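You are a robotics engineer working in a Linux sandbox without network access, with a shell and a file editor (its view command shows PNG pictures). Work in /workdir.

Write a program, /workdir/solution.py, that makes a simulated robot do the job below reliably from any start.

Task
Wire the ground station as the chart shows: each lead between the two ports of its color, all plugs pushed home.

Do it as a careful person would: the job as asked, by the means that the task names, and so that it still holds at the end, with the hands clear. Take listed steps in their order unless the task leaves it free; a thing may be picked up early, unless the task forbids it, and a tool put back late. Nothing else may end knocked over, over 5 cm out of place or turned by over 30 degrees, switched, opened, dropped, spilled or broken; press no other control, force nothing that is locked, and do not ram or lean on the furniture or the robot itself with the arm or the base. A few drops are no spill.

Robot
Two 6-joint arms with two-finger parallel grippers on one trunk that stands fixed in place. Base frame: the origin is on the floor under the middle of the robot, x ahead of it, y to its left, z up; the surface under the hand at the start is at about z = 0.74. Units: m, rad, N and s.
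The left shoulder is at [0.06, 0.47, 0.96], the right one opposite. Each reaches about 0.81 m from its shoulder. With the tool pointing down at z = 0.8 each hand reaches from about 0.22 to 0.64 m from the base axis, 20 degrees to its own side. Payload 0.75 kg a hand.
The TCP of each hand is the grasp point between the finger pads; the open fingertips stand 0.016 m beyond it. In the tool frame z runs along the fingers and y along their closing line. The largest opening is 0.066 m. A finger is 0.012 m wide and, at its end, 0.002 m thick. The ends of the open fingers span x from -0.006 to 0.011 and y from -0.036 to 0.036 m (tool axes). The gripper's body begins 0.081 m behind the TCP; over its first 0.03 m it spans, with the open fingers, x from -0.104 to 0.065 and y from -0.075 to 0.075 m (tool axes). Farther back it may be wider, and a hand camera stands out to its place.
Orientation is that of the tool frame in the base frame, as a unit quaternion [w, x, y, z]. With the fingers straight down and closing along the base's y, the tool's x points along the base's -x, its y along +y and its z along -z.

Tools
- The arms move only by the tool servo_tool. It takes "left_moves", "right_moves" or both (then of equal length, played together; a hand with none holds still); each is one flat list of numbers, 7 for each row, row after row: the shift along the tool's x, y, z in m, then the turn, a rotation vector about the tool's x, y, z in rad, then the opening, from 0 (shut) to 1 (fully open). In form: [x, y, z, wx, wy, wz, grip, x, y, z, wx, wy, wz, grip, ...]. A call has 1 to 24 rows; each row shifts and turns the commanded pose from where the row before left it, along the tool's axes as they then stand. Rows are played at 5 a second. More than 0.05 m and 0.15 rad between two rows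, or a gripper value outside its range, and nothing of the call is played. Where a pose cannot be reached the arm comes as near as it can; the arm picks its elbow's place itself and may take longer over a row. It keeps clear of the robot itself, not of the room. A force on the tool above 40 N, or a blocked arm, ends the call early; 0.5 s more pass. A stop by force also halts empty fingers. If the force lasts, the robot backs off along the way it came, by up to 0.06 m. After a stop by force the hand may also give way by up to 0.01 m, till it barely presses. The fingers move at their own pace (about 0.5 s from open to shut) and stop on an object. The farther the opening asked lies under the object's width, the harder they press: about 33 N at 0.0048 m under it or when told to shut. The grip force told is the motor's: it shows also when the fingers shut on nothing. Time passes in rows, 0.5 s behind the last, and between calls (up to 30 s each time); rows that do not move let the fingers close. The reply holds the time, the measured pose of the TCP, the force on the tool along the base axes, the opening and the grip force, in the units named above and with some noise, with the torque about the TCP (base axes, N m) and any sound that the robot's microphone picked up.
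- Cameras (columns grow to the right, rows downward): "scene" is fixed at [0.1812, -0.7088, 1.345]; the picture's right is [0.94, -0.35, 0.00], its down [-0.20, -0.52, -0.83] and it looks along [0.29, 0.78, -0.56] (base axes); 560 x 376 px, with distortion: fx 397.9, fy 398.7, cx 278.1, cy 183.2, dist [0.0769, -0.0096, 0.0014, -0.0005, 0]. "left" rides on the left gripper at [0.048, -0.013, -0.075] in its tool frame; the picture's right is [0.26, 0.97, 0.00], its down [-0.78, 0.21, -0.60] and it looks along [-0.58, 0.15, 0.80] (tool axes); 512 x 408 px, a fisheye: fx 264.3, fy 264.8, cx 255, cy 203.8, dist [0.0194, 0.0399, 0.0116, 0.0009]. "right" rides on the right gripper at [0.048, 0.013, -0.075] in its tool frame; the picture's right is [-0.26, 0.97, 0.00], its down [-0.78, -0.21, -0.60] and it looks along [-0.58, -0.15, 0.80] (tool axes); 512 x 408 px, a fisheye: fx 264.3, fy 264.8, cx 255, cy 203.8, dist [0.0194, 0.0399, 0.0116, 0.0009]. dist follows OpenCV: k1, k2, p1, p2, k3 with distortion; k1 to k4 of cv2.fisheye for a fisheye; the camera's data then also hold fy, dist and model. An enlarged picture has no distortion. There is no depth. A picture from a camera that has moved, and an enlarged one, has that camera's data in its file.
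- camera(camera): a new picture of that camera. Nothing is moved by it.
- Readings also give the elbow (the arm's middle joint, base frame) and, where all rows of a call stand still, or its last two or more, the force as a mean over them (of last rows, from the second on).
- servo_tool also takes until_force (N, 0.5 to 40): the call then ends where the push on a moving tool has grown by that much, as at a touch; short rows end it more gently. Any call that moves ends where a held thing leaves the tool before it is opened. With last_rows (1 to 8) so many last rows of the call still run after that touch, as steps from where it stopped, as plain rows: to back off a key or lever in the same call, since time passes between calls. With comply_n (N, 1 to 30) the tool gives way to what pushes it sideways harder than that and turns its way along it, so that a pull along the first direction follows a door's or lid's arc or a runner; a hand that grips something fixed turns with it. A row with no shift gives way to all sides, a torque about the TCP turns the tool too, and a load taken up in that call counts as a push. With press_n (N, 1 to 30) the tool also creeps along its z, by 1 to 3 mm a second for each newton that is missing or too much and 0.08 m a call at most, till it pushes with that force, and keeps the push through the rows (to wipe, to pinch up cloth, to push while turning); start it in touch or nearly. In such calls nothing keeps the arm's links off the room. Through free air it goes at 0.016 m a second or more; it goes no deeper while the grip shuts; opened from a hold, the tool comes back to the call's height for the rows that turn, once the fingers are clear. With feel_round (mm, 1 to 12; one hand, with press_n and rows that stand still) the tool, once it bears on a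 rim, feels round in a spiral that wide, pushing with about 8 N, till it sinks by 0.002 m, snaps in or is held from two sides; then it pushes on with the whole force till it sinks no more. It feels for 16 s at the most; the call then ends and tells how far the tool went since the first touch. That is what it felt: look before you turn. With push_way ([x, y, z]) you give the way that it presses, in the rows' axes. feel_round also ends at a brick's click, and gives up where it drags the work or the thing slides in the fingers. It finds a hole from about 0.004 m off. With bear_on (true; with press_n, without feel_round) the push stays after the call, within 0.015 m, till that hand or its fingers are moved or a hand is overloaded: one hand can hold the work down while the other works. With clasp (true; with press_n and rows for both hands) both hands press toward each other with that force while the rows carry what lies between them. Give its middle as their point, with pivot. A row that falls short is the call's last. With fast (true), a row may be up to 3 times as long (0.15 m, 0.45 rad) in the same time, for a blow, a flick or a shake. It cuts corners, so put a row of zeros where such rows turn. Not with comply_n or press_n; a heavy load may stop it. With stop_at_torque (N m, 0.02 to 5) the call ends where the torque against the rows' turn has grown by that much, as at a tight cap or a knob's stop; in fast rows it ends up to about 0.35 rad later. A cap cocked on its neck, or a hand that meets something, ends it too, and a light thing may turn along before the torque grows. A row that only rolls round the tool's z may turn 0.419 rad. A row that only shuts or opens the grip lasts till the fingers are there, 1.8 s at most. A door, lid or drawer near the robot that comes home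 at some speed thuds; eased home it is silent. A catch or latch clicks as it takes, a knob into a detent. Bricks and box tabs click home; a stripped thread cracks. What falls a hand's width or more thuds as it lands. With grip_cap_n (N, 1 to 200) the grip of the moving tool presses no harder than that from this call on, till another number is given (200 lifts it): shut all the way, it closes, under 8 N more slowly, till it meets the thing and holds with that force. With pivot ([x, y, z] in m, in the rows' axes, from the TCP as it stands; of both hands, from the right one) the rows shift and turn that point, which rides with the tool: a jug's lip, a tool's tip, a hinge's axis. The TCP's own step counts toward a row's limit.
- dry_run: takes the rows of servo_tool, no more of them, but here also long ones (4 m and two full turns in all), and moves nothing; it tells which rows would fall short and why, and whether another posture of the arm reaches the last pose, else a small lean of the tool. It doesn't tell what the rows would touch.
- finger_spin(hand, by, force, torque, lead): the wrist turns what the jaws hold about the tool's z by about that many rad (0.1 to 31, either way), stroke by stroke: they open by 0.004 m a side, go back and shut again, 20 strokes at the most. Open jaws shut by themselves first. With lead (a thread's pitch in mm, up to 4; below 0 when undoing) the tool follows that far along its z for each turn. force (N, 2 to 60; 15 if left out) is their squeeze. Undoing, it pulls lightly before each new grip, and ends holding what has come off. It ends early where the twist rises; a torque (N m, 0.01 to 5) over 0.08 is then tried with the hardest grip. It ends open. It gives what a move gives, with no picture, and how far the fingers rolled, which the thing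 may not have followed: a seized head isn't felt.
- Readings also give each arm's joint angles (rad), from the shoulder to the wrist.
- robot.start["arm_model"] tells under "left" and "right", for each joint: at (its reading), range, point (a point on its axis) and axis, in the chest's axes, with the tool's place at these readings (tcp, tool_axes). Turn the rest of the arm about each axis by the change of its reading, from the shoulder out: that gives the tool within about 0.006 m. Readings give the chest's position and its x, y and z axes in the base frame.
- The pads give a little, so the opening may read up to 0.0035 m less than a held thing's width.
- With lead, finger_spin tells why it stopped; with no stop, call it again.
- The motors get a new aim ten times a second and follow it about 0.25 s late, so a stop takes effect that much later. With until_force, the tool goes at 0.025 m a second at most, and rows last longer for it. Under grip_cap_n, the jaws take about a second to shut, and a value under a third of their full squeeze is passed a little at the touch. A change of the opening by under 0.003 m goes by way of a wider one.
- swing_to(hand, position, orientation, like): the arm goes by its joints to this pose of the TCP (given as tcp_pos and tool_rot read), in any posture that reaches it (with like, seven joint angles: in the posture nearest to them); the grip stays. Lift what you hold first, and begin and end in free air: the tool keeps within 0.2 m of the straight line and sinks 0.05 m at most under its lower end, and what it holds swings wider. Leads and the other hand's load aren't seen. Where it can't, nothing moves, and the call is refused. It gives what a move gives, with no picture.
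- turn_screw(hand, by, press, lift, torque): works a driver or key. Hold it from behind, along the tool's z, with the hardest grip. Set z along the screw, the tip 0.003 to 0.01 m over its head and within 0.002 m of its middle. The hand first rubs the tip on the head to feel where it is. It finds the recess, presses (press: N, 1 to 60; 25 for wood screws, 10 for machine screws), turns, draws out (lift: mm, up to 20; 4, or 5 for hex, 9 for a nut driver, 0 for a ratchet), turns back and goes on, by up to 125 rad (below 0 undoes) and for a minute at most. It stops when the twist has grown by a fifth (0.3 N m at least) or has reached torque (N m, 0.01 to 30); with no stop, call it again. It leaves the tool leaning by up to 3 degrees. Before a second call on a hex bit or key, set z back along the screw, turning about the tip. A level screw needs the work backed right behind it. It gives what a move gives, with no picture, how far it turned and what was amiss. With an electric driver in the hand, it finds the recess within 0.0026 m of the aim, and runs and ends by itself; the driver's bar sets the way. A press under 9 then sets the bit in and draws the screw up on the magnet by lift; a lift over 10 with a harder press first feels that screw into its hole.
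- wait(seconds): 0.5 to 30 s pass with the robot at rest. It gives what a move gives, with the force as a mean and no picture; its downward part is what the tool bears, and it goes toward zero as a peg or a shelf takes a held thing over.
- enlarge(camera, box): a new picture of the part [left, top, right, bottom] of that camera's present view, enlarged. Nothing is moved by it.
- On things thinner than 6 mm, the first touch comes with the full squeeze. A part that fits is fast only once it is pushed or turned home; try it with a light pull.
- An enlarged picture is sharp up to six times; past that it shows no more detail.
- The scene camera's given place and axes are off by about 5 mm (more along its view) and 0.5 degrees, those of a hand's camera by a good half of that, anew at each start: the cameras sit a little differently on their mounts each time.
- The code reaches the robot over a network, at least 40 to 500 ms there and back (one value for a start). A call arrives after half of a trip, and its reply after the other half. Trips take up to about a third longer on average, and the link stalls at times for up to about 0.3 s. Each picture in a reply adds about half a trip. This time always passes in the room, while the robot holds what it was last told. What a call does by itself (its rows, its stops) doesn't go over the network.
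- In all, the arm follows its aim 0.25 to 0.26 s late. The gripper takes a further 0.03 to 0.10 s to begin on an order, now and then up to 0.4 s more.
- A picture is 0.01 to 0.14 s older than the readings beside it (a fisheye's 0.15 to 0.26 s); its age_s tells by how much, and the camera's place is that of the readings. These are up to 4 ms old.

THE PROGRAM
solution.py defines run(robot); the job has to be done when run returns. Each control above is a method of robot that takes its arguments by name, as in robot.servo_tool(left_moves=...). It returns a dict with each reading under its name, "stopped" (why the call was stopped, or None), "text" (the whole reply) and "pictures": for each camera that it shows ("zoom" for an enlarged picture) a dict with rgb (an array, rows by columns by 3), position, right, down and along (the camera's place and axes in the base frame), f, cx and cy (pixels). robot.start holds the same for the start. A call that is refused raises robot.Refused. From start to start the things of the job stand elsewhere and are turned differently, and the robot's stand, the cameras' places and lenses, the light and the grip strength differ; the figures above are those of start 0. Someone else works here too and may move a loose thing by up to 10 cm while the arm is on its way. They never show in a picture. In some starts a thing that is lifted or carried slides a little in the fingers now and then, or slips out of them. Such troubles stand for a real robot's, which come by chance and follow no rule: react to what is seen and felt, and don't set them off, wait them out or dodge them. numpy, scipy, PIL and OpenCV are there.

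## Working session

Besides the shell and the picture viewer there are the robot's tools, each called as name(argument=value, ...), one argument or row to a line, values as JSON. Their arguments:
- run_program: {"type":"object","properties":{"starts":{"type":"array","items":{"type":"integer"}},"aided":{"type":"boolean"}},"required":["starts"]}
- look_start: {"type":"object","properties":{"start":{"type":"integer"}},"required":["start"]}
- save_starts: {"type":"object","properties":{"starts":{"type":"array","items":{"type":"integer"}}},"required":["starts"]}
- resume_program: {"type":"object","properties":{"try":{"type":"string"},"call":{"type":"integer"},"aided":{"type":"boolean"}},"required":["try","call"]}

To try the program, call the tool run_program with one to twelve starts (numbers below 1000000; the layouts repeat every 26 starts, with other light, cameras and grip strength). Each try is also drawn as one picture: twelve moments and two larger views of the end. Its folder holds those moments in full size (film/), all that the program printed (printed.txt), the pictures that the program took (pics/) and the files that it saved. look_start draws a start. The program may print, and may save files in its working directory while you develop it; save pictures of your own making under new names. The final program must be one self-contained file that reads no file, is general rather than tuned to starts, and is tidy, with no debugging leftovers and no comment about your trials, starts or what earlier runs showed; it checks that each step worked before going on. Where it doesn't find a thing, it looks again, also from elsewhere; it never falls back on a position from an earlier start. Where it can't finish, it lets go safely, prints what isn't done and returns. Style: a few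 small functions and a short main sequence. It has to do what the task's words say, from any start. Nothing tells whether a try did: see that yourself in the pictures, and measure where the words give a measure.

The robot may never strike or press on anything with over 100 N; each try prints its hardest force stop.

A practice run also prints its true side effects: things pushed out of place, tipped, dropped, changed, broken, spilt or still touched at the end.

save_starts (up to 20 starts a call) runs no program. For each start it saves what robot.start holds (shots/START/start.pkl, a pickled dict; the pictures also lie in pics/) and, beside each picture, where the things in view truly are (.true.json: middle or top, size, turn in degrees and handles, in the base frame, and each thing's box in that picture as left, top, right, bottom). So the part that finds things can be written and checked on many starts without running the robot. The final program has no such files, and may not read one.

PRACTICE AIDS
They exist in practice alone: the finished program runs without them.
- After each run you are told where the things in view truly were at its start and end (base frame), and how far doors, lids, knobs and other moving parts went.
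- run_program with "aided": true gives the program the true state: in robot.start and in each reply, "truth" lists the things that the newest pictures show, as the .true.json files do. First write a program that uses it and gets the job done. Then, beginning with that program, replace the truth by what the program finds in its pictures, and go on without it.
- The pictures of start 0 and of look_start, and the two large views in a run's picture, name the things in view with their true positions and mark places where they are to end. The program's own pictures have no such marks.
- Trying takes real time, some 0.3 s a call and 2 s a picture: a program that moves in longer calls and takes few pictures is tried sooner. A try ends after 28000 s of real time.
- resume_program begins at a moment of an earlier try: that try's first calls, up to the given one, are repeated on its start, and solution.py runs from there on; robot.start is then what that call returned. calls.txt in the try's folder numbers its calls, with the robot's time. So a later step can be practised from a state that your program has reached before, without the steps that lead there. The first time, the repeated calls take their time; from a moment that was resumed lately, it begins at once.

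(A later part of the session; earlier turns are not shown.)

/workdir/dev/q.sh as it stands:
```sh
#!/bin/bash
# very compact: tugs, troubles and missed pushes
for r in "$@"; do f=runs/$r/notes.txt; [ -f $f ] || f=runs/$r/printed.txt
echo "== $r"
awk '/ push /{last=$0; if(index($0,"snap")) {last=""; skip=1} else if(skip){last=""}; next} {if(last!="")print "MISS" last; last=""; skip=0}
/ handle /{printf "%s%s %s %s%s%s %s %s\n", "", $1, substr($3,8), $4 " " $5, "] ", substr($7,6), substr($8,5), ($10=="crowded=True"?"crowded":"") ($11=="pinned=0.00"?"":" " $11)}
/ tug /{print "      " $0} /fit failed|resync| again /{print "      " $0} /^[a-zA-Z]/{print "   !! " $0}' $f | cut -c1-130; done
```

run_program(
  starts=[118,119,120,121,124,125,144,137,136,142,152,130],
  aided=true,
)

```text
start 118: the program ran to its end; ended at 996 s after 912 calls; force stops 0; side effects: none; picture: runs/028_start118/film.png
truly, at the start (base frame, m): red lead middle [0.417, -0.08, 0.744]; red plug middle [0.467, 0.161, 0.746], turned 170.0 degrees; red plug middle [0.369, -0.321, 0.746], turned 172.0 degrees; blue lead middle [0.428, -0.157, 0.744]; blue plug middle [0.485, 0.083, 0.746], turned 169.0 degrees; blue plug middle [0.367, -0.394, 0.746], turned 168.0 degrees; yellow lead middle [0.436, -0.117, 0.743]; yellow plug middle [0.406, 0.132, 0.746], turned -177.0 degrees; yellow plug middle [0.456, -0.365, 0.746], turned -176.0 degrees; green lead middle [0.296, -0.055, 0.743]; green plug middle [0.308, 0.194, 0.746], turned 177.0 degrees; green plug middle [0.284, -0.305, 0.746], turned 177.0 degrees; blue stick end middle [0.395, 0.315, 0.759], turned -90.0 degrees; blue stick end middle [0.445, 0.315, 0.759], turned -90.0 degrees; peg block middle [0.42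, 0.315, 0.747], turned -90.0 degrees; stick gimbal middle [0.38, 0.385, 0.762], turned -90.0 degrees
truly, at the end (base frame, m): red lead middle [0.402, 0.056, 0.759]; red plug middle [0.517, 0.17, 0.78], turned 91.0 degrees; red plug middle [0.517, 0.015, 0.78], turned -87.0 degrees; blue lead middle [0.403, -0.172, 0.757]; blue plug middle [0.516, -0.045, 0.78], turned 88.0 degrees; blue plug middle [0.516, -0.309, 0.78], turned -93.0 degrees; yellow lead middle [0.4, -0.008, 0.757]; yellow plug middle [0.519, 0.11, 0.78], turned 91.0 degrees; yellow plug middle [0.519, -0.14, 0.78], turned -90.0 degrees; green lead middle [0.392, -0.284, 0.759]; green plug middle [0.519, -0.2, 0.78], turned 88.0 degrees; green plug middle [0.519, -0.37, 0.78], turned -90.0 degrees; blue stick end middle [0.395, 0.315, 0.759], turned -90.0 degrees; stick gimbal middle [0.38, 0.385, 0.762], turned -90.0 degrees; peg block middle [0.42, 0.315, 0.747], turned -90.0 degrees; blue stick end middle [0.445, 0.315, 0.759], turned -90.0 degrees
All eight plugs are home.

start 119: the program ran to its end; ended at 976 s after 968 calls; force stops 0; side effects: none; picture: runs/028_start119/film.png
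truly, at the start (base frame, m): red lead middle [0.336, 0.199, 0.743]; red plug middle [0.287, 0.442, 0.746], turned -169.0 degrees; red plug middle [0.385, -0.044, 0.746], turned -169.0 degrees; blue lead middle [0.313, 0.033, 0.743]; blue plug middle [0.306, 0.281, 0.746], turned -178.0 degrees; blue plug middle [0.322, -0.214, 0.746], turned -178.0 degrees; yellow lead middle [0.442, 0.032, 0.743]; yellow plug middle [0.49, 0.277, 0.746], turned 169.0 degrees; yellow plug middle [0.392, -0.213, 0.746], turned 169.0 degrees; green lead middle [0.237, 0.116, 0.743]; green plug middle [0.233, 0.366, 0.746], turned -179.0 degrees; green plug middle [0.24, -0.134, 0.746], turned -179.0 degrees; blue stick end middle [0.395, 0.465, 0.759], turned -90.0 degrees; blue stick end middle [0.445, 0.465, 0.759], turned -90.0 degrees; peg block middle [0.42, 0.465, 0.747], turned -90.0 degrees; wiring chart middle [0.711, -0.037, 0.923], turned -97.0 degrees
truly, at the end (base frame, m): red lead middle [0.398, 0.206, 0.764]; red plug middle [0.516, 0.319, 0.78], turned 93.0 degrees; red plug middle [0.517, 0.165, 0.78], turned -91.0 degrees; blue lead middle [0.405, -0.029, 0.758]; blue plug middle [0.517, 0.105, 0.78], turned 88.0 degrees; blue plug middle [0.517, -0.16, 0.78], turned -90.0 degrees; yellow lead middle [0.399, 0.137, 0.758]; yellow plug middle [0.519, 0.26, 0.78], turned 91.0 degrees; yellow plug middle [0.519, 0.01, 0.78], turned -90.0 degrees; green lead middle [0.392, -0.134, 0.758]; green plug middle [0.519, -0.05, 0.78], turned 89.0 degrees; green plug middle [0.519, -0.22, 0.78], turned -89.0 degrees; blue stick end middle [0.395, 0.465, 0.759], turned -90.0 degrees; peg block middle [0.42, 0.465, 0.747], turned -90.0 degrees; blue stick end middle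 [0.445, 0.465, 0.759], turned -90.0 degrees; stick gimbal middle [0.38, 0.535, 0.762], turned -90.0 degrees
All eight plugs are home.

start 120: the program ran to its end; ended at 1089 s after 1033 calls; force stops 0; side effects: none; picture: runs/028_start120/film.png
truly, at the start (base frame, m): red lead middle [0.35, 0.16, 0.743]; red plug middle [0.333, 0.407, 0.746], turned -176.0 degrees; red plug middle [0.368, -0.087, 0.746], turned -176.0 degrees; blue lead middle [0.328, 0.044, 0.743]; blue plug middle [0.296, 0.29, 0.746], turned -172.0 degrees; blue plug middle [0.363, -0.201, 0.746], turned -172.0 degrees; yellow lead middle [0.414, 0.151, 0.743]; yellow plug middle [0.401, 0.401, 0.746], turned -177.0 degrees; yellow plug middle [0.424, -0.099, 0.746], turned -177.0 degrees; green lead middle [0.271, 0.223, 0.743]; green plug middle [0.281, 0.473, 0.746], turned 178.0 degrees; green plug middle [0.262, -0.027, 0.746], turned 178.0 degrees; blue stick end middle [0.395, 0.515, 0.759], turned -90.0 degrees; blue stick end middle [0.445, 0.515, 0.759], turned -90.0 degrees; peg block middle [0.42, 0.515, 0.747], turned -90.0 degrees; stick gimbal middle [0.38, 0.585, 0.762], turned -90.0 degrees
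truly, at the end (base frame, m): red lead middle [0.392, 0.287, 0.759]; red plug middle [0.517, 0.37, 0.78], turned 89.0 degrees; red plug middle [0.517, 0.215, 0.78], turned -92.0 degrees; blue lead middle [0.406, 0.02, 0.757]; blue plug middle [0.517, 0.155, 0.78], turned 87.0 degrees; blue plug middle [0.517, -0.11, 0.78], turned -90.0 degrees; yellow lead middle [0.4, 0.186, 0.756]; yellow plug middle [0.519, 0.31, 0.78], turned 92.0 degrees; yellow plug middle [0.519, 0.06, 0.78], turned -90.0 degrees; green lead middle [0.392, -0.084, 0.758]; green plug middle [0.519, 0.0, 0.78], turned 89.0 degrees; green plug middle [0.519, -0.17, 0.78], turned -90.0 degrees; blue stick end middle [0.395, 0.515, 0.759], turned -90.0 degrees; wire guard middle [0.363, -0.6, 0.833], turned -90.0 degrees; peg block middle [0.42, 0.515, 0.747], turned -90.0 degrees; blue stick end middle [0.445, 0.515, 0.759], turned -90.0 degrees
All eight plugs are home.

start 121: the program ran to its end; ended at 1286 s after 1013 calls; force stops 0; side effects: none; picture: runs/028_start121/film.png
truly, at the start (base frame, m): red lead middle [0.43, 0.056, 0.743]; red plug middle [0.479, 0.281, 0.746], turned -167.0 degrees; red plug middle [0.374, -0.171, 0.746], turned -177.0 degrees; blue lead middle [0.354, 0.093, 0.743]; blue plug middle [0.394, 0.338, 0.746], turned 171.0 degrees; blue plug middle [0.317, -0.152, 0.746], turned 171.0 degrees; yellow lead middle [0.42, -0.013, 0.744]; yellow plug middle [0.426, 0.237, 0.746], turned 174.0 degrees; yellow plug middle [0.417, -0.263, 0.746], turned 179.0 degrees; green lead middle [0.275, 0.071, 0.743]; green plug middle [0.282, 0.321, 0.746], turned 179.0 degrees; green plug middle [0.269, -0.179, 0.746], turned 178.0 degrees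; blue stick end middle [0.395, 0.415, 0.759], turned -90.0 degrees; blue stick end middle [0.445, 0.415, 0.759], turned -90.0 degrees; peg block middle [0.42, 0.415, 0.747], turned -90.0 degrees
truly, at the end (base frame, m): red lead middle [0.4, 0.159, 0.759]; red plug middle [0.517, 0.27, 0.78], turned 91.0 degrees; red plug middle [0.517, 0.115, 0.78], turned -88.0 degrees; blue lead middle [0.406, -0.071, 0.757]; blue plug middle [0.517, 0.055, 0.78], turned 90.0 degrees; blue plug middle [0.517, -0.21, 0.779], turned -87.0 degrees; yellow lead middle [0.402, 0.085, 0.759]; yellow plug middle [0.519, 0.21, 0.78], turned -89.0 degrees; yellow plug middle [0.519, -0.04, 0.78], turned 89.0 degrees; green lead middle [0.392, -0.184, 0.759]; green plug middle [0.519, -0.1, 0.78], turned 88.0 degrees; green plug middle [0.519, -0.27, 0.78], turned -90.0 degrees; blue stick end middle [0.395, 0.415, 0.759], turned -90.0 degrees; peg block middle [0.42, 0.415, 0.747], turned -90.0 degrees; blue stick end middle [0.445, 0.415, 0.759], turned -90.0 degrees; stick gimbal middle [0.38, 0.485, 0.762], turned -90.0 degrees
All eight plugs are home.

start 124: the program ran to its end; ended at 1222 s after 904 calls; force stops 0; side effects: none; picture: runs/028_start124/film.png
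truly, at the start (base frame, m): red lead middle [0.494, 0.183, 0.743]; red plug middle [0.515, 0.43, 0.746], turned 175.0 degrees; red plug middle [0.473, -0.064, 0.746], turned 175.0 degrees; blue lead middle [0.338, 0.115, 0.743]; blue plug middle [0.33, 0.362, 0.746], turned -178.0 degrees; blue plug middle [0.349, -0.133, 0.746], turned -178.0 degrees; yellow lead middle [0.423, 0.14, 0.743]; yellow plug middle [0.455, 0.388, 0.746], turned 172.0 degrees; yellow plug middle [0.389, -0.108, 0.746], turned 172.0 degrees; green lead middle [0.268, 0.103, 0.743]; green plug middle [0.245, 0.352, 0.746], turned -175.0 degrees; green plug middle [0.291, -0.146, 0.746], turned -175.0 degrees; blue stick end middle [0.395, 0.515, 0.759], turned -90.0 degrees; blue stick end middle [0.445, 0.515, 0.759], turned -90.0 degrees; peg block middle [0.42, 0.515, 0.747], turned -90.0 degrees; stick gimbal middle [0.38, 0.585, 0.762], turned -90.0 degrees
truly, at the end (base frame, m): red lead middle [0.392, 0.276, 0.759]; red plug middle [0.517, 0.37, 0.78], turned 90.0 degrees; red plug middle [0.517, 0.215, 0.78], turned -89.0 degrees; blue lead middle [0.405, 0.022, 0.757]; blue plug middle [0.517, 0.155, 0.78], turned 88.0 degrees; blue plug middle [0.517, -0.11, 0.78], turned -90.0 degrees; yellow lead middle [0.401, 0.183, 0.755]; yellow plug middle [0.519, 0.31, 0.78], turned 91.0 degrees; yellow plug middle [0.519, 0.06, 0.78], turned -90.0 degrees; green lead middle [0.392, -0.083, 0.759]; green plug middle [0.519, 0.0, 0.78], turned 89.0 degrees; green plug middle [0.519, -0.17, 0.78], turned -90.0 degrees; blue stick end middle [0.395, 0.515, 0.759], turned -90.0 degrees; wire guard middle [0.363, -0.6, 0.833], turned -90.0 degrees; peg block middle [0.42, 0.515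, 0.747], turned -90.0 degrees; blue stick end middle [0.445, 0.515, 0.759], turned -90.0 degrees
All eight plugs are home.

start 125: the program ran to its end; ended at 1114 s after 931 calls; force stops 0; side effects: none; picture: runs/028_start125/film.png
truly, at the start (base frame, m): red lead middle [0.435, 0.065, 0.744]; red plug middle [0.406, 0.31, 0.746], turned -173.0 degrees; red plug middle [0.463, -0.18, 0.746], turned -173.0 degrees; blue lead middle [0.306, 0.011, 0.743]; blue plug middle [0.304, 0.259, 0.746], turned -179.0 degrees; blue plug middle [0.31, -0.236, 0.746], turned -179.0 degrees; yellow lead middle [0.453, -0.001, 0.743]; yellow plug middle [0.513, 0.24, 0.746], turned 170.0 degrees; yellow plug middle [0.402, -0.244, 0.746], turned 180.0 degrees; green lead middle [0.255, 0.035, 0.743]; green plug middle [0.235, 0.284, 0.746], turned -175.0 degrees; green plug middle [0.275, -0.214, 0.746], turned -175.0 degrees
truly, at the end (base frame, m): red lead middle [0.396, 0.17, 0.756]; red plug middle [0.516, 0.269, 0.78], turned 91.0 degrees; red plug middle [0.517, 0.115, 0.78], turned -89.0 degrees; blue lead middle [0.406, -0.078, 0.757]; blue plug middle [0.516, 0.056, 0.78], turned 85.0 degrees; blue plug middle [0.517, -0.21, 0.78], turned -91.0 degrees; yellow lead middle [0.465, 0.107, 0.778]; yellow plug middle [0.519, 0.21, 0.78], turned 90.0 degrees; yellow plug middle [0.519, -0.04, 0.78], turned 90.0 degrees; green lead middle [0.392, -0.184, 0.758]; green plug middle [0.519, -0.1, 0.78], turned 90.0 degrees; green plug middle [0.519, -0.27, 0.78], turned -89.0 degrees; blue stick end middle [0.395, 0.415, 0.759], turned -90.0 degrees; peg block middle [0.42, 0.415, 0.747], turned -90.0 degrees; blue stick end middle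 [0.445, 0.415, 0.759], turned -90.0 degrees; stick gimbal middle [0.38, 0.485, 0.762], turned -90.0 degrees
All eight plugs are home.

start 144: the program ran to its end; ended at 2523 s after 2258 calls; force stops 0; side effects: none; picture: runs/028_start144/film.png
truly, at the start (base frame, m): red lead middle [0.417, -0.08, 0.744]; red plug middle [0.467, 0.161, 0.746], turned 170.0 degrees; red plug middle [0.369, -0.321, 0.746], turned 172.0 degrees; blue lead middle [0.428, -0.157, 0.744]; blue plug middle [0.485, 0.083, 0.746], turned 169.0 degrees; blue plug middle [0.367, -0.394, 0.746], turned 168.0 degrees; yellow lead middle [0.436, -0.117, 0.743]; yellow plug middle [0.406, 0.132, 0.746], turned -177.0 degrees; yellow plug middle [0.456, -0.365, 0.746], turned -176.0 degrees; green lead middle [0.296, -0.055, 0.743]; green plug middle [0.308, 0.194, 0.746], turned 177.0 degrees; green plug middle [0.284, -0.305, 0.746], turned 177.0 degrees; blue stick end middle [0.395, 0.315, 0.759], turned -90.0 degrees; blue stick end middle [0.445, 0.315, 0.759], turned -90.0 degrees; peg block middle [0.42, 0.315, 0.747], turned -90.0 degrees; wiring chart middle [0.707, 0.034, 0.923], turned -89.0 degrees
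truly, at the end (base frame, m): red lead middle [0.306, -0.072, 0.749]; red plug middle [0.37, 0.084, 0.747], turned -31.0 degrees; red plug middle [0.418, -0.234, 0.746], turned -158.0 degrees; blue lead middle [0.406, -0.181, 0.758]; blue plug middle [0.517, -0.045, 0.78], turned 94.0 degrees; blue plug middle [0.517, -0.309, 0.78], turned -89.0 degrees; yellow lead middle [0.384, -0.084, 0.743]; yellow plug middle [0.428, 0.136, 0.746], turned 132.0 degrees; yellow plug middle [0.454, -0.315, 0.746], turned -162.0 degrees; green lead middle [0.381, -0.188, 0.753]; green plug middle [0.317, 0.052, 0.746], turned -172.0 degrees; green plug middle [0.519, -0.369, 0.78], turned -91.0 degrees; blue stick end middle [0.395, 0.315, 0.759], turned -90.0 degrees; stick gimbal middle [0.38, 0.385, 0.762], turned -90.0 degrees; peg block middle [0.42, 0.315, 0.747], turned -90.0 degrees; blue stick end middle [0.445, 0.315, 0.759], turned -90.0 degrees
Not pushed home: RECEIVER DC, RECEIVER AV, POWER A, RECORDER IN, RECORDER OUT

start 137: the program ran to its end; ended at 2871 s after 2559 calls; force stops 2, the hardest at 47 N; side effects: none; picture: runs/028_start137/film.png
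truly, at the start (base frame, m): red lead middle [0.454, 0.036, 0.743]; red plug middle [0.491, 0.275, 0.746], turned -175.0 degrees; red plug middle [0.394, -0.201, 0.746], turned 173.0 degrees; blue lead middle [0.379, 0.113, 0.743]; blue plug middle [0.345, 0.359, 0.746], turned -173.0 degrees; blue plug middle [0.419, -0.132, 0.746], turned -172.0 degrees; yellow lead middle [0.456, -0.026, 0.744]; yellow plug middle [0.415, 0.22, 0.746], turned -170.0 degrees; yellow plug middle [0.487, -0.274, 0.746], turned -171.0 degrees; green lead middle [0.273, 0.095, 0.743]; green plug middle [0.272, 0.345, 0.746], turned -180.0 degrees; green plug middle [0.274, -0.155, 0.746], turned -180.0 degrees
truly, at the end (base frame, m): red lead middle [0.4, 0.182, 0.761]; red plug middle [0.517, 0.115, 0.78], turned 90.0 degrees; red plug middle [0.436, 0.11, 0.746], turned 97.0 degrees; blue lead middle [0.421, -0.04, 0.769]; blue plug middle [0.516, 0.056, 0.78], turned 84.0 degrees; blue plug middle [0.517, -0.211, 0.78], turned -88.0 degrees; yellow lead middle [0.409, 0.109, 0.761]; yellow plug middle [0.519, 0.21, 0.78], turned 92.0 degrees; yellow plug middle [0.519, -0.04, 0.78], turned -88.0 degrees; green lead middle [0.399, -0.16, 0.757]; green plug middle [0.519, -0.1, 0.78], turned 91.0 degrees; green plug middle [0.519, -0.27, 0.78], turned -89.0 degrees; blue stick end middle [0.395, 0.415, 0.759], turned -90.0 degrees; peg block middle [0.42, 0.415, 0.747], turned -90.0 degrees; blue stick end middle [0.445, 0.415, 0.759], turned -90.0 degrees; stick gimbal middle [0.38, 0.485, 0.762], turned -90.0 degrees
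Not pushed home: RECEIVER DC

start 136: the program ran to its end; ended at 1050 s after 970 calls; force stops 0; side effects: none; picture: runs/028_start136/film.png
truly, at the start (base frame, m): red lead middle [0.427, 0.108, 0.743]; red plug middle [0.481, 0.35, 0.746], turned 167.0 degrees; red plug middle [0.372, -0.133, 0.746], turned 167.0 degrees; blue lead middle [0.346, 0.107, 0.743]; blue plug middle [0.362, 0.354, 0.746], turned 177.0 degrees; blue plug middle [0.332, -0.14, 0.746], turned 177.0 degrees; yellow lead middle [0.442, -0.004, 0.743]; yellow plug middle [0.498, 0.24, 0.746], turned 167.0 degrees; yellow plug middle [0.384, -0.247, 0.746], turned 167.0 degrees; green lead middle [0.277, 0.079, 0.743]; green plug middle [0.281, 0.329, 0.746], turned 179.0 degrees; green plug middle [0.272, -0.171, 0.746], turned 179.0 degrees; blue stick end middle [0.395, 0.465, 0.759], turned -90.0 degrees; blue stick end middle [0.445, 0.465, 0.759], turned -90.0 degrees; peg block middle [0.42, 0.465, 0.747], turned -90.0 degrees; stick gimbal middle [0.38, 0.535, 0.762], turned -90.0 degrees
truly, at the end (base frame, m): red lead middle [0.428, 0.192, 0.765]; red plug middle [0.517, 0.32, 0.78], turned -88.0 degrees; red plug middle [0.517, 0.165, 0.78], turned 93.0 degrees; blue lead middle [0.408, -0.017, 0.756]; blue plug middle [0.517, 0.105, 0.78], turned 88.0 degrees; blue plug middle [0.517, -0.16, 0.78], turned -89.0 degrees; yellow lead middle [0.458, 0.128, 0.758]; yellow plug middle [0.519, 0.26, 0.78], turned 92.0 degrees; yellow plug middle [0.519, 0.01, 0.78], turned -89.0 degrees; green lead middle [0.392, -0.134, 0.758]; green plug middle [0.519, -0.05, 0.78], turned 86.0 degrees; green plug middle [0.519, -0.22, 0.78], turned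 -89.0 degrees; blue stick end middle [0.395, 0.465, 0.759], turned -90.0 degrees; peg block middle [0.42, 0.465, 0.747], turned -90.0 degrees; blue stick end middle [0.445, 0.465, 0.759], turned -90.0 degrees; stick gimbal middle [0.38, 0.535, 0.762], turned -90.0 degrees
All eight plugs are home.

start 142: the program ran to its end; ended at 1651 s after 1564 calls; force stops 0; side effects: none; picture: runs/028_start142/film.png
truly, at the start (base frame, m): red lead middle [0.433, 0.111, 0.743]; red plug middle [0.374, 0.352, 0.746], turned -172.0 degrees; red plug middle [0.507, -0.127, 0.746], turned -165.0 degrees; blue lead middle [0.386, -0.001, 0.743]; blue plug middle [0.46, 0.219, 0.746], turned 136.0 degrees; blue plug middle [0.36, -0.244, 0.746], turned 166.0 degrees; yellow lead middle [0.429, 0.023, 0.743]; yellow plug middle [0.405, 0.27, 0.746], turned 167.0 degrees; yellow plug middle [0.465, -0.224, 0.746], turned -173.0 degrees; green lead middle [0.315, -0.009, 0.743]; green plug middle [0.343, 0.24, 0.746], turned 174.0 degrees; green plug middle [0.287, -0.257, 0.746], turned 174.0 degrees; blue stick end middle [0.395, 0.415, 0.759], turned -90.0 degrees; blue stick end middle [0.445, 0.415, 0.759], turned -90.0 degrees; peg block middle [0.42, 0.415, 0.747], turned -90.0 degrees; wiring chart middle [0.727, 0.095, 0.923], turned -91.0 degrees
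truly, at the end (base frame, m): red lead middle [0.434, 0.177, 0.762]; red plug middle [0.517, 0.27, 0.78], turned 93.0 degrees; red plug middle [0.517, 0.115, 0.78], turned 89.0 degrees; blue lead middle [0.407, -0.069, 0.756]; blue plug middle [0.517, 0.055, 0.78], turned 90.0 degrees; blue plug middle [0.517, -0.21, 0.78], turned -87.0 degrees; yellow lead middle [0.4, 0.079, 0.757]; yellow plug middle [0.519, 0.21, 0.78], turned 90.0 degrees; yellow plug middle [0.519, -0.04, 0.78], turned -90.0 degrees; green lead middle [0.417, -0.136, 0.759]; green plug middle [0.519, -0.1, 0.78], turned 90.0 degrees; green plug middle [0.519, -0.27, 0.78], turned -89.0 degrees; blue stick end middle [0.395, 0.415, 0.759], turned -90.0 degrees; peg block middle [0.42, 0.415, 0.747], turned -90.0 degrees; blue stick end middle [0.445, 0.415, 0.759], turned -90.0 degrees; stick gimbal middle [0.38, 0.485, 0.762], turned -90.0 degrees
All eight plugs are home.

start 152: the program ran to its end; ended at 1119 s after 1033 calls; force stops 0; side effects: none; picture: runs/028_start152/film.png
truly, at the start (base frame, m): red lead middle [0.426, -0.017, 0.744]; red plug middle [0.488, 0.221, 0.746], turned 168.0 degrees; red plug middle [0.381, -0.257, 0.746], turned 175.0 degrees; blue lead middle [0.35, 0.108, 0.743]; blue plug middle [0.301, 0.349, 0.746], turned -172.0 degrees; blue plug middle [0.389, -0.134, 0.746], turned -174.0 degrees; yellow lead middle [0.437, 0.013, 0.743]; yellow plug middle [0.439, 0.262, 0.746], turned 177.0 degrees; yellow plug middle [0.443, -0.233, 0.746], turned 178.0 degrees; green lead middle [0.331, 0.175, 0.743]; green plug middle [0.331, 0.423, 0.746], turned -178.0 degrees; green plug middle [0.344, -0.073, 0.746], turned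 -172.0 degrees; wiring chart middle [0.73, 0.018, 0.923], turned -93.0 degrees
truly, at the end (base frame, m): red lead middle [0.397, 0.217, 0.757]; red plug middle [0.517, 0.32, 0.78], turned 92.0 degrees; red plug middle [0.517, 0.165, 0.78], turned -89.0 degrees; blue lead middle [0.405, -0.025, 0.758]; blue plug middle [0.517, 0.105, 0.78], turned 89.0 degrees; blue plug middle [0.517, -0.16, 0.78], turned -89.0 degrees; yellow lead middle [0.403, 0.118, 0.756]; yellow plug middle [0.519, 0.26, 0.78], turned 92.0 degrees; yellow plug middle [0.519, 0.01, 0.78], turned -88.0 degrees; green lead middle [0.393, -0.147, 0.766]; green plug middle [0.519, -0.05, 0.78], turned -90.0 degrees; green plug middle [0.519, -0.22, 0.78], turned 91.0 degrees; blue stick end middle [0.395, 0.465, 0.759], turned -90.0 degrees; peg block middle [0.42, 0.465, 0.747], turned -90.0 degrees; blue stick end middle [0.445, 0.465, 0.759], turned -90.0 degrees; stick gimbal middle [0.38, 0.535, 0.762], turned -90.0 degrees
All eight plugs are home.

start 130: the program ran to its end; ended at 1273 s after 1168 calls; force stops 0; side effects: none; picture: runs/028_start130/film.png
truly, at the start (base frame, m): red lead middle [0.43, 0.129, 0.744]; red plug middle [0.488, 0.363, 0.746], turned 177.0 degrees; red plug middle [0.369, -0.104, 0.746], turned 178.0 degrees; blue lead middle [0.315, -0.03, 0.743]; blue plug middle [0.33, 0.217, 0.746], turned 177.0 degrees; blue plug middle [0.303, -0.278, 0.746], turned 177.0 degrees; yellow lead middle [0.439, -0.002, 0.743]; yellow plug middle [0.418, 0.247, 0.746], turned -179.0 degrees; yellow plug middle [0.458, -0.251, 0.746], turned -176.0 degrees; green lead middle [0.284, 0.059, 0.743]; green plug middle [0.311, 0.307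, 0.746], turned 174.0 degrees; green plug middle [0.256, -0.19, 0.746], turned 174.0 degrees; blue stick end middle [0.395, 0.415, 0.759], turned -90.0 degrees; blue stick end middle [0.445, 0.415, 0.759], turned -90.0 degrees; peg block middle [0.42, 0.415, 0.747], turned -90.0 degrees; wiring chart middle [0.706, 0.128, 0.923], turned -89.0 degrees
truly, at the end (base frame, m): red lead middle [0.424, 0.176, 0.758]; red plug middle [0.517, 0.27, 0.78], turned 91.0 degrees; red plug middle [0.517, 0.115, 0.78], turned 92.0 degrees; blue lead middle [0.405, -0.078, 0.758]; blue plug middle [0.517, 0.055, 0.78], turned 89.0 degrees; blue plug middle [0.517, -0.21, 0.78], turned -91.0 degrees; yellow lead middle [0.4, 0.083, 0.758]; yellow plug middle [0.519, 0.21, 0.78], turned 91.0 degrees; yellow plug middle [0.519, -0.04, 0.78], turned -91.0 degrees; green lead middle [0.392, -0.184, 0.759]; green plug middle [0.519, -0.1, 0.78], turned 89.0 degrees; green plug middle [0.519, -0.27, 0.78], turned -89.0 degrees; blue stick end middle [0.395, 0.415, 0.759], turned -90.0 degrees; peg block middle [0.42, 0.415, 0.747], turned -90.0 degrees; blue stick end middle [0.445, 0.415, 0.759], turned -90.0 degrees; stick gimbal middle [0.38, 0.485, 0.762], turned -90.0 degrees
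All eight plugs are home.
```

```bash
cd /workdir; cp -r src src_028; dev/q.sh 028_start144 028_start137 | grep -v "fit failed" | cut -c1-140
```

```text
== 028_start144
104 blue at=[0.363 -0.383] MONITORDC right 
182 blue at=[0.480 0.088] POWERB None 
       182 tug arm=left at=[0.473 0.042 0.746] angles=[26.8 0.0 30.0] end=[0.330 -0.000 0.746] room=26.00
241 blue at=[0.363 0.027] POWERB left 
   !! the port POWER B did not show in front of the plug
330 blue at=[0.426 -0.034] POWERB right crowded
       330 tug arm=right at=[0.358 -0.055 0.746] angles=[25.4 0.0 30.0] end=[0.300 -0.040 0.746] room=16.00
392 blue at=[0.385 -0.032] POWERB right 
469 red at=[0.457 0.163] RECEIVERDC left 
   !! the port RECEIVER DC did not show in front of the plug
560 yellow at=[0.399 0.129] RECEIVERAV left 
   !! the port RECEIVER AV did not show in front of the plug
656 yellow at=[0.424 0.113] RECEIVERAV left 
   !! the port RECEIVER AV did not show in front of the plug
743 red at=[0.420 0.173] RECEIVERDC left 
   !! the port RECEIVER DC did not show in front of the plug
834 yellow at=[0.427 0.134] RECEIVERAV left 
       834 tug arm=left at=[0.387 0.107 0.746] angles=[45.9 0.0 30.0] end=[0.330 0.080 0.747] room=26.00
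901 yellow at=[0.358 0.113] RECEIVERAV left 
   !! the port RECEIVER AV did not show in front of the plug
991 yellow at=[0.428 0.111] RECEIVERAV left 
   !! the port RECEIVER AV did not show in front of the plug
1081 yellow at=[0.422 0.108] RECEIVERAV left 
      1081 tug arm=left at=[0.369 0.085 0.746] angles=[-142.1 0.0 30.0] end=[0.330 0.040 0.747] room=26.00
1148 yellow at=[0.373 0.071] RECEIVERAV left 
   !! the port RECEIVER AV did not show in front of the plug
1240 yellow at=[0.423 0.106] RECEIVERAV left 
   !! the port RECEIVER AV did not show in front of the plug
1334 yellow at=[0.423 0.106] RECEIVERAV left 
      1334 tug arm=left at=[0.353 0.066 0.746] angles=[-129.5 0.0 30.0] end=[0.300 0.040 0.747] room=26.00
1400 red at=[0.413 0.174] RECEIVERDC left 
      1400 tug arm=left at=[0.376 0.144 0.746] angles=[40.8 0.0 30.0] end=[0.330 0.120 0.747] room=26.00
1466 red at=[0.372 0.139] RECEIVERDC left 
   !! the port RECEIVER DC did not show in front of the plug
1556 red at=[0.421 0.162] RECEIVERDC left 
   !! the port RECEIVER DC did not show in front of the plug
1650 red at=[0.422 0.161] RECEIVERDC left 
      1650 tug arm=left at=[0.343 0.050 0.746] angles=[-84.5 0.0 30.0] end=[0.330 -0.040 0.747] room=26.00
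1716 red at=[0.365 0.098] RECEIVERDC left 
   !! the port RECEIVER DC did not show in front of the plug
1822 red at=[0.424 0.158] RECEIVERDC left 
MISS1881 push err=[8.0 -3.3 0.2] push=25.00 F[-25.7 7.4 3.8] w10.9  true [0.508, 0.165, 0.782] 63.0 83
   !! the port RECEIVER DC did not show in front of the plug
1949 red at=[0.424 0.158] RECEIVERDC left 
      1949 tug arm=left at=[0.354 0.141 0.746] angles=[12.2 0.0 30.0] end=[0.300 0.200 0.746] room=26.00
2016 yellow at=[0.379 0.158] RECEIVERAV left 
   !! the yellow plug sits badly in the fingers
2084 yellow at=[0.386 0.136] RECEIVERAV left 
   !! the port RECEIVER AV did not show in front of the plug
2179 green at=[0.280 -0.290] MONITORAV right 
   !! Not pushed home: RECEIVER DC, RECEIVER AV, POWER A, RECORDER IN, RECORDER OUT
== 028_start137
101 yellow at=[0.406 0.215] RECEIVERAV left 
179 yellow at=[0.464 -0.216] RECORDERIN right 
261 red at=[0.478 0.273] RECEIVERDC None 
       261 tug arm=left at=[0.467 0.164 0.746] angles=[71.1 0.0 30.0] end=[0.330 0.160 0.747] room=26.00
332 red at=[0.442 0.203] RECEIVERDC left crowded
       332 tug arm=right at=[0.405 -0.176 0.746] angles=[91.8 0.0 30.0] end=[0.360 -0.240 0.746] room=26.00
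399 red at=[0.438 0.196] RECEIVERDC left crowded
       399 tug arm=left at=[0.412 0.158 0.746] angles=[51.8 0.0 30.0] end=[0.330 0.160 0.746] room=26.00
466 red at=[0.387 0.181] RECEIVERDC left 
   !! the red plug is not in the fingers
533 blue at=[0.379 -0.191] MONITORDC right 
557 red at=[0.393 0.181] RECEIVERDC left 
   !! the red plug sits badly in the fingers
633 red at=[0.389 0.180] RECEIVERDC left 
       633 tug arm=right at=[0.318 0.113 0.746] angles=[64.2 0.0 30.0] end=[0.390 -0.000 0.746] room=16.00
705 blue at=[0.383 -0.198] MONITORDC right 
793 blue at=[0.347 0.200] POWERB left 
870 red at=[0.400 0.150] RECEIVERDC left 
952 red at=[0.353 -0.156] POWERA None 
       952 tug arm=right at=[0.360 -0.034 0.746] angles=[90.3 0.0 30.0] end=[0.300 0.040 0.746] room=26.00
1045 red at=[0.471 0.182] POWERA None crowded
      1045 tug arm=left at=[0.409 0.212 0.746] angles=[-7.4 0.0 30.0] end=[0.300 0.200 0.746] room=26.00
1134 red at=[0.366 0.182] POWERA left 
1214 red at=[0.355 -0.165] RECEIVERDC None  pinned=0.07
1214 green at=[0.272 -0.167] MONITORAV right 
1298 green at=[0.267 0.105] RECORDEROUT right 
1382 red at=[0.355 -0.164] RECEIVERDC None  pinned=0.14
1406 red at=[0.360 -0.165] RECEIVERDC None  pinned=0.05
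      1406 tug arm=right at=[0.374 -0.072 0.746] angles=[88.9 0.0 30.0] end=[0.300 -0.000 0.746] room=26.00
1513 red at=[0.331 -0.210] RECEIVERDC None  pinned=0.15
      1513 tug arm=left at=[0.371 0.052 0.746] angles=[-91.9 0.0 30.0] end=[0.420 0.240 0.746] room=26.00
1616 red at=[0.391 -0.052] RECEIVERDC left  pinned=0.09
   !! the left arm did not get through: stopped in row 13 (left hand): the force on the tool passed its limit at 42 N (the reading
1736 blue at=[0.499 -0.096] MONITORDC None crowded
      1736 tug arm=right at=[0.437 -0.050 0.746] angles=[-42.2 0.0 30.0] end=[0.330 -0.080 0.746] room=26.00
1853 blue at=[0.391 -0.082] MONITORDC right crowded
      1853 tug arm=right at=[0.325 -0.069 0.746] angles=[-26.5 0.0 30.0] end=[0.300 -0.000 0.746] room=26.00
1970 blue at=[0.372 -0.054] MONITORDC right 
2054 blue at=[0.324 0.181] POWERB left 
2132 red at=[0.473 -0.091] RECEIVERDC None 
      2132 tug arm=left at=[0.357 0.095 0.746] angles=[-78.0 0.0 30.0] end=[0.360 0.160 0.746] room=26.00
2237 red at=[0.464 -0.074] RECEIVERDC None  pinned=0.14
      2237 tug arm=left at=[0.353 0.115 0.746] angles=[-77.8 0.0 30.0] end=[0.390 0.240 0.747] room=26.00
2340 red at=[0.449 -0.015] RECEIVERDC left  pinned=0.09
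   !! the left arm did not get through: stopped in row 8 (left hand): the force on the tool passed its limit at 47 N (the readings
      2411 again w=11.20
MISS2422 push err=[19.0 0.7 -0.8] push=17.50 F[-25.0 13.4 4.8] w11.2  true [0.517, 0.055, 0.779] 95.0 92
      2449 again w=10.90
MISS2460 push err=[14.9 1.8 0.4] push=20.00 F[-29.5 -16.3 7.9] w11.2  true [0.519, -0.041, 0.78] -86.0 91
      2480 again w=11.20
MISS2493 push err=[18.0 0.8 -1.6] push=22.50 F[-30.5 -8.1 6.9] w11.2  true [0.517, -0.211, 0.78] -87.0 91
   !! Not pushed home: RECEIVER DC
```

```bash
cd /workdir && awk '$1<=104' runs/028_start144/notes.txt | cut -c1-170; awk '$1>=241 && $1<=300 || $1>=469 && $1<=535' runs/028_start144/notes.txt | grep -v " down \| push " | cut -c1-170; sed -n '/^def line_up/,/^def push_home/p' src/f_work.py; python3 dev/show.py 5 340 028_start144 270 620 line_up
```

```text
   3 tips scores=[39.4 94.8]
   6 tips scores=[92.1 95.7]
   6 mount error=[1.8 -4.6 -4.9]
  12 tips scores=[94.8 79.6]
  12 mount error=[0.8 -2.7 1.9]
  45 box box=RECEIVER arm=left score=0.87 seen=[0.531 0.149 0.779] rough=[1.9 -2.8 0.0] skew=[-1.7 1.6 3.7]
  52 box box=POWER arm=left score=0.90 seen=[0.533 -0.007 0.779] rough=[2.3 -2.8 2.3] skew=[-2.1 1.7 1.9]
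  62 box box=MONITOR arm=right score=0.84 seen=[0.527 -0.345 0.778] rough=[1.9 -1.1 0.4] skew=[1.8 0.6 0.3]
  69 box box=RECORDER arm=right score=0.86 seen=[0.528 -0.174 0.778] rough=[1.9 0.1 1.7] skew=[1.3 1.3 -0.8]
  76 box box=POWER arm=right score=0.89 seen=[0.530 -0.019 0.779] rough=[3.4 -0.9 0.7] skew=[1.2 1.1 -0.5]
 104 plugs seen=8 free=8
 104 handle colour=blue at=[0.363 -0.383 0.746] port=MONITORDC arm=right bold=False crowded=False pinned=0.00 near=
 241 plugs seen=7 free=7
 241 handle colour=blue at=[0.363 0.027 0.746] port=POWERB arm=left bold=False crowded=False pinned=0.00 near=
 247   fit q=0.91 tool=[-0.9 -0.6 -22.8] yaw_pitch=[11.4 -1.7] w=28.00 true=([0.372, 0.026, 0.746], 142.0, 90)
 250   fit q=0.91 tool=[-0.3 0.6 -16.2] yaw_pitch=[9.8 0.3] w=28.00 true=([0.372, 0.026, 0.746], 142.0, 90)
 262  shut at=[-1.2 0.4 1.0] slant=-9.99 w=10.90
 265   fit q=0.69 tool=[2.9 1.2 -0.6] yaw_pitch=[0.9 0.3] w=10.90 true=([0.363, 0.028, 0.767], 138.0, 91)
 272   fit q=0.65 tool=[3.1 0.6 -0.6] yaw_pitch=[0.9 0.3] w=10.90 true=([0.49, -0.047, 0.781], 89.0, 91)
 272 line score=0.47 turn=[-0.0 1.2 1.0] off=[-1.9 -0.7 0.8] hole=[0.0 0.0 0.0]
 277   fit q=0.65 tool=[3.5 0.7 -0.6] yaw_pitch=[0.7 0.7] w=10.90 true=([0.486, -0.048, 0.782], 88.0, 89)
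 277 line score=0.46 turn=[-0.0 0.3 -0.3] off=[2.0 1.0 -0.9] hole=[0.0 0.0 0.0]
 281   fit q=0.67 tool=[3.2 1.0 -0.8] yaw_pitch=[0.7 0.7] w=10.90 true=([0.484, -0.047, 0.781], 87.0, 89)
 281 line score=0.38 turn=[0.0 -0.3 0.2] off=[4.1 0.4 0.8] hole=[0.0 0.0 0.0]
 287   fit q=0.67 tool=[2.9 0.6 -0.4] yaw_pitch=[0.4 0.4] w=10.90 true=([0.482, -0.045, 0.782], 88.0, 89)
 287 line score=0.32 turn=[0.0 -0.6 -0.3] off=[6.5 -1.8 -0.8] hole=[0.0 0.0 0.0]
 292   fit q=0.67 tool=[3.5 0.5 -0.6] yaw_pitch=[0.5 0.6] w=10.90 true=([0.481, -0.047, 0.782], 88.0, 90)
 292 line score=0.38 turn=[-0.0 0.2 -0.2] off=[6.9 0.2 -0.6] hole=[0.0 0.0 0.0]
 469 plugs seen=6 free=6
 469 handle colour=red at=[0.457 0.163 0.747] port=RECEIVERDC arm=left bold=False crowded=False pinned=0.00 near=
 475   fit q=0.93 tool=[7.5 5.9 -39.7] yaw_pitch=[8.8 0.6] w=28.80 true=([0.467, 0.162, 0.746], 163.0, 90)
 480   fit q=0.93 tool=[2.3 0.2 -15.5] yaw_pitch=[20.6 0.4] w=28.80 true=([0.467, 0.162, 0.746], 163.0, 90)
 489  shut at=[-0.1 -2.8 1.1] slant=-20.00 w=10.90
 492   fit q=0.69 tool=[0.5 1.1 -1.4] yaw_pitch=[-0.5 -1.4] w=10.90 true=([0.46, 0.158, 0.771], 143.0, 90)
 499   fit q=0.67 tool=[1.0 0.6 -1.1] yaw_pitch=[0.0 -1.1] w=10.90 true=([0.487, 0.165, 0.779], 82.0, 88)
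 499 line score=0.82 turn=[0.1 0.1 3.8] off=[-0.1 0.6 1.6] hole=[0.0 0.6 0.0]
 503   fit q=0.71 tool=[1.1 0.8 -1.4] yaw_pitch=[0.1 -1.2] w=10.90 true=([0.486, 0.167, 0.781], 85.0, 88)
 503 line score=0.43 turn=[0.0 -0.2 0.0] off=[1.1 -0.8 0.1] hole=[0.0 0.6 0.0]
 509   fit q=0.71 tool=[0.5 0.3 -1.0] yaw_pitch=[0.1 -1.3] w=10.90 true=([0.485, 0.165, 0.783], 86.0, 88)
 509 line score=0.52 turn=[0.0 -0.1 -0.2] off=[3.4 1.0 -1.7] hole=[0.0 0.6 0.0]
 513   fit q=0.71 tool=[0.6 0.7 -1.3] yaw_pitch=[0.2 -1.2] w=10.90 true=([0.482, 0.164, 0.782], 86.0, 89)
 513 line score=0.52 turn=[-0.0 0.1 -0.2] off=[5.3 1.1 -0.7] hole=[0.0 0.6 0.0]
 517   fit q=0.71 tool=[0.6 0.5 -1.1] yaw_pitch=[0.1 -1.3] w=10.90 true=([0.479, 0.166, 0.781], 86.0, 88)
 517 line score=0.41 turn=[0.0 -0.2 -0.4] off=[8.3 -0.8 -0.6] hole=[0.0 0.6 0.0]
 527   fit q=0.91 tool=[14.6 3.7 -32.0] yaw_pitch=[0.3 0.9] w=65.80 true=([0.517, -0.045, 0.78], 94.0, 91)
 527 seated port=POWERB off=[0.6 1.7 1.4]
 527 label score=0.90 rise=[-0.0 -0.0 -0.8]
 532   fit q=0.89 tool=[12.5 -0.1 -34.3] yaw_pitch=[-0.8 3.4] w=65.80 true=([0.517, -0.31, 0.78], -89.0, 90)
 532 seated port=MONITORDC off=[-3.0 2.2 0.1]
 532 label score=0.92 rise=[0.0 -0.4 -1.0]
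def line_up(arm, port, rot):
    """Holds the plug before its port. Returns the tool's pose for the pin to touch the hole, pointing straight in."""
    place, skew, _ = port.views[arm]
    pin = BODY_LENGTH / 2 + PIN_LENGTH[port.colour]
    goal = place - pin * X - rot @ HELD
    for attempt in range(5):
        viewpoint = goal - (0.018 + 0.002 * attempt) * X - 0.004 * arm.sign * rot[:, 1]
        arm.move(viewpoint - 0.01 * X, rot)
        arm.settle(viewpoint, rot, 0.002)
        view = arm.look(arm.pos + arm.rot @ (HELD + 0.012 * FORWARD), 60)
        plug = held_plug(arm, port.colour, view, slack=0.003)
        score, hole = find_mark(view, port.box, HOLE_RADIUS[port.colour], arm.pos + skew @ (place - arm.pos), skew, 0.008)
        if score > 0.55:
            place = arm.pos + skew.T @ (hole - arm.pos)
        correction = turn(np.cross(plug.axis, skew @ X))
        rot, goal = correction @ arm.rot, place - skew.T @ correction @ (plug.centre + pin * plug.axis - arm.pos)
        NOTE('line', score=score, turn=np.degrees(turn_between(arm.rot, rot)), off=(goal - 0.018 * X - 0.004 * arm.sign * rot[:, 1] - arm.pos) * 1000, hole=(place - port.views[arm][0]) * 1000)
        if score > 0.55 and plug.axis @ skew @ X > np.cos(np.radians(2.5)) and distance(goal - 0.02 * X, arm.pos) < 0.01:
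            return goal, rot
    raise Trouble(f"the port {port.box} {port.label} did not show in front of the plug")


def push_home(arm, goal, rot, colour):
```

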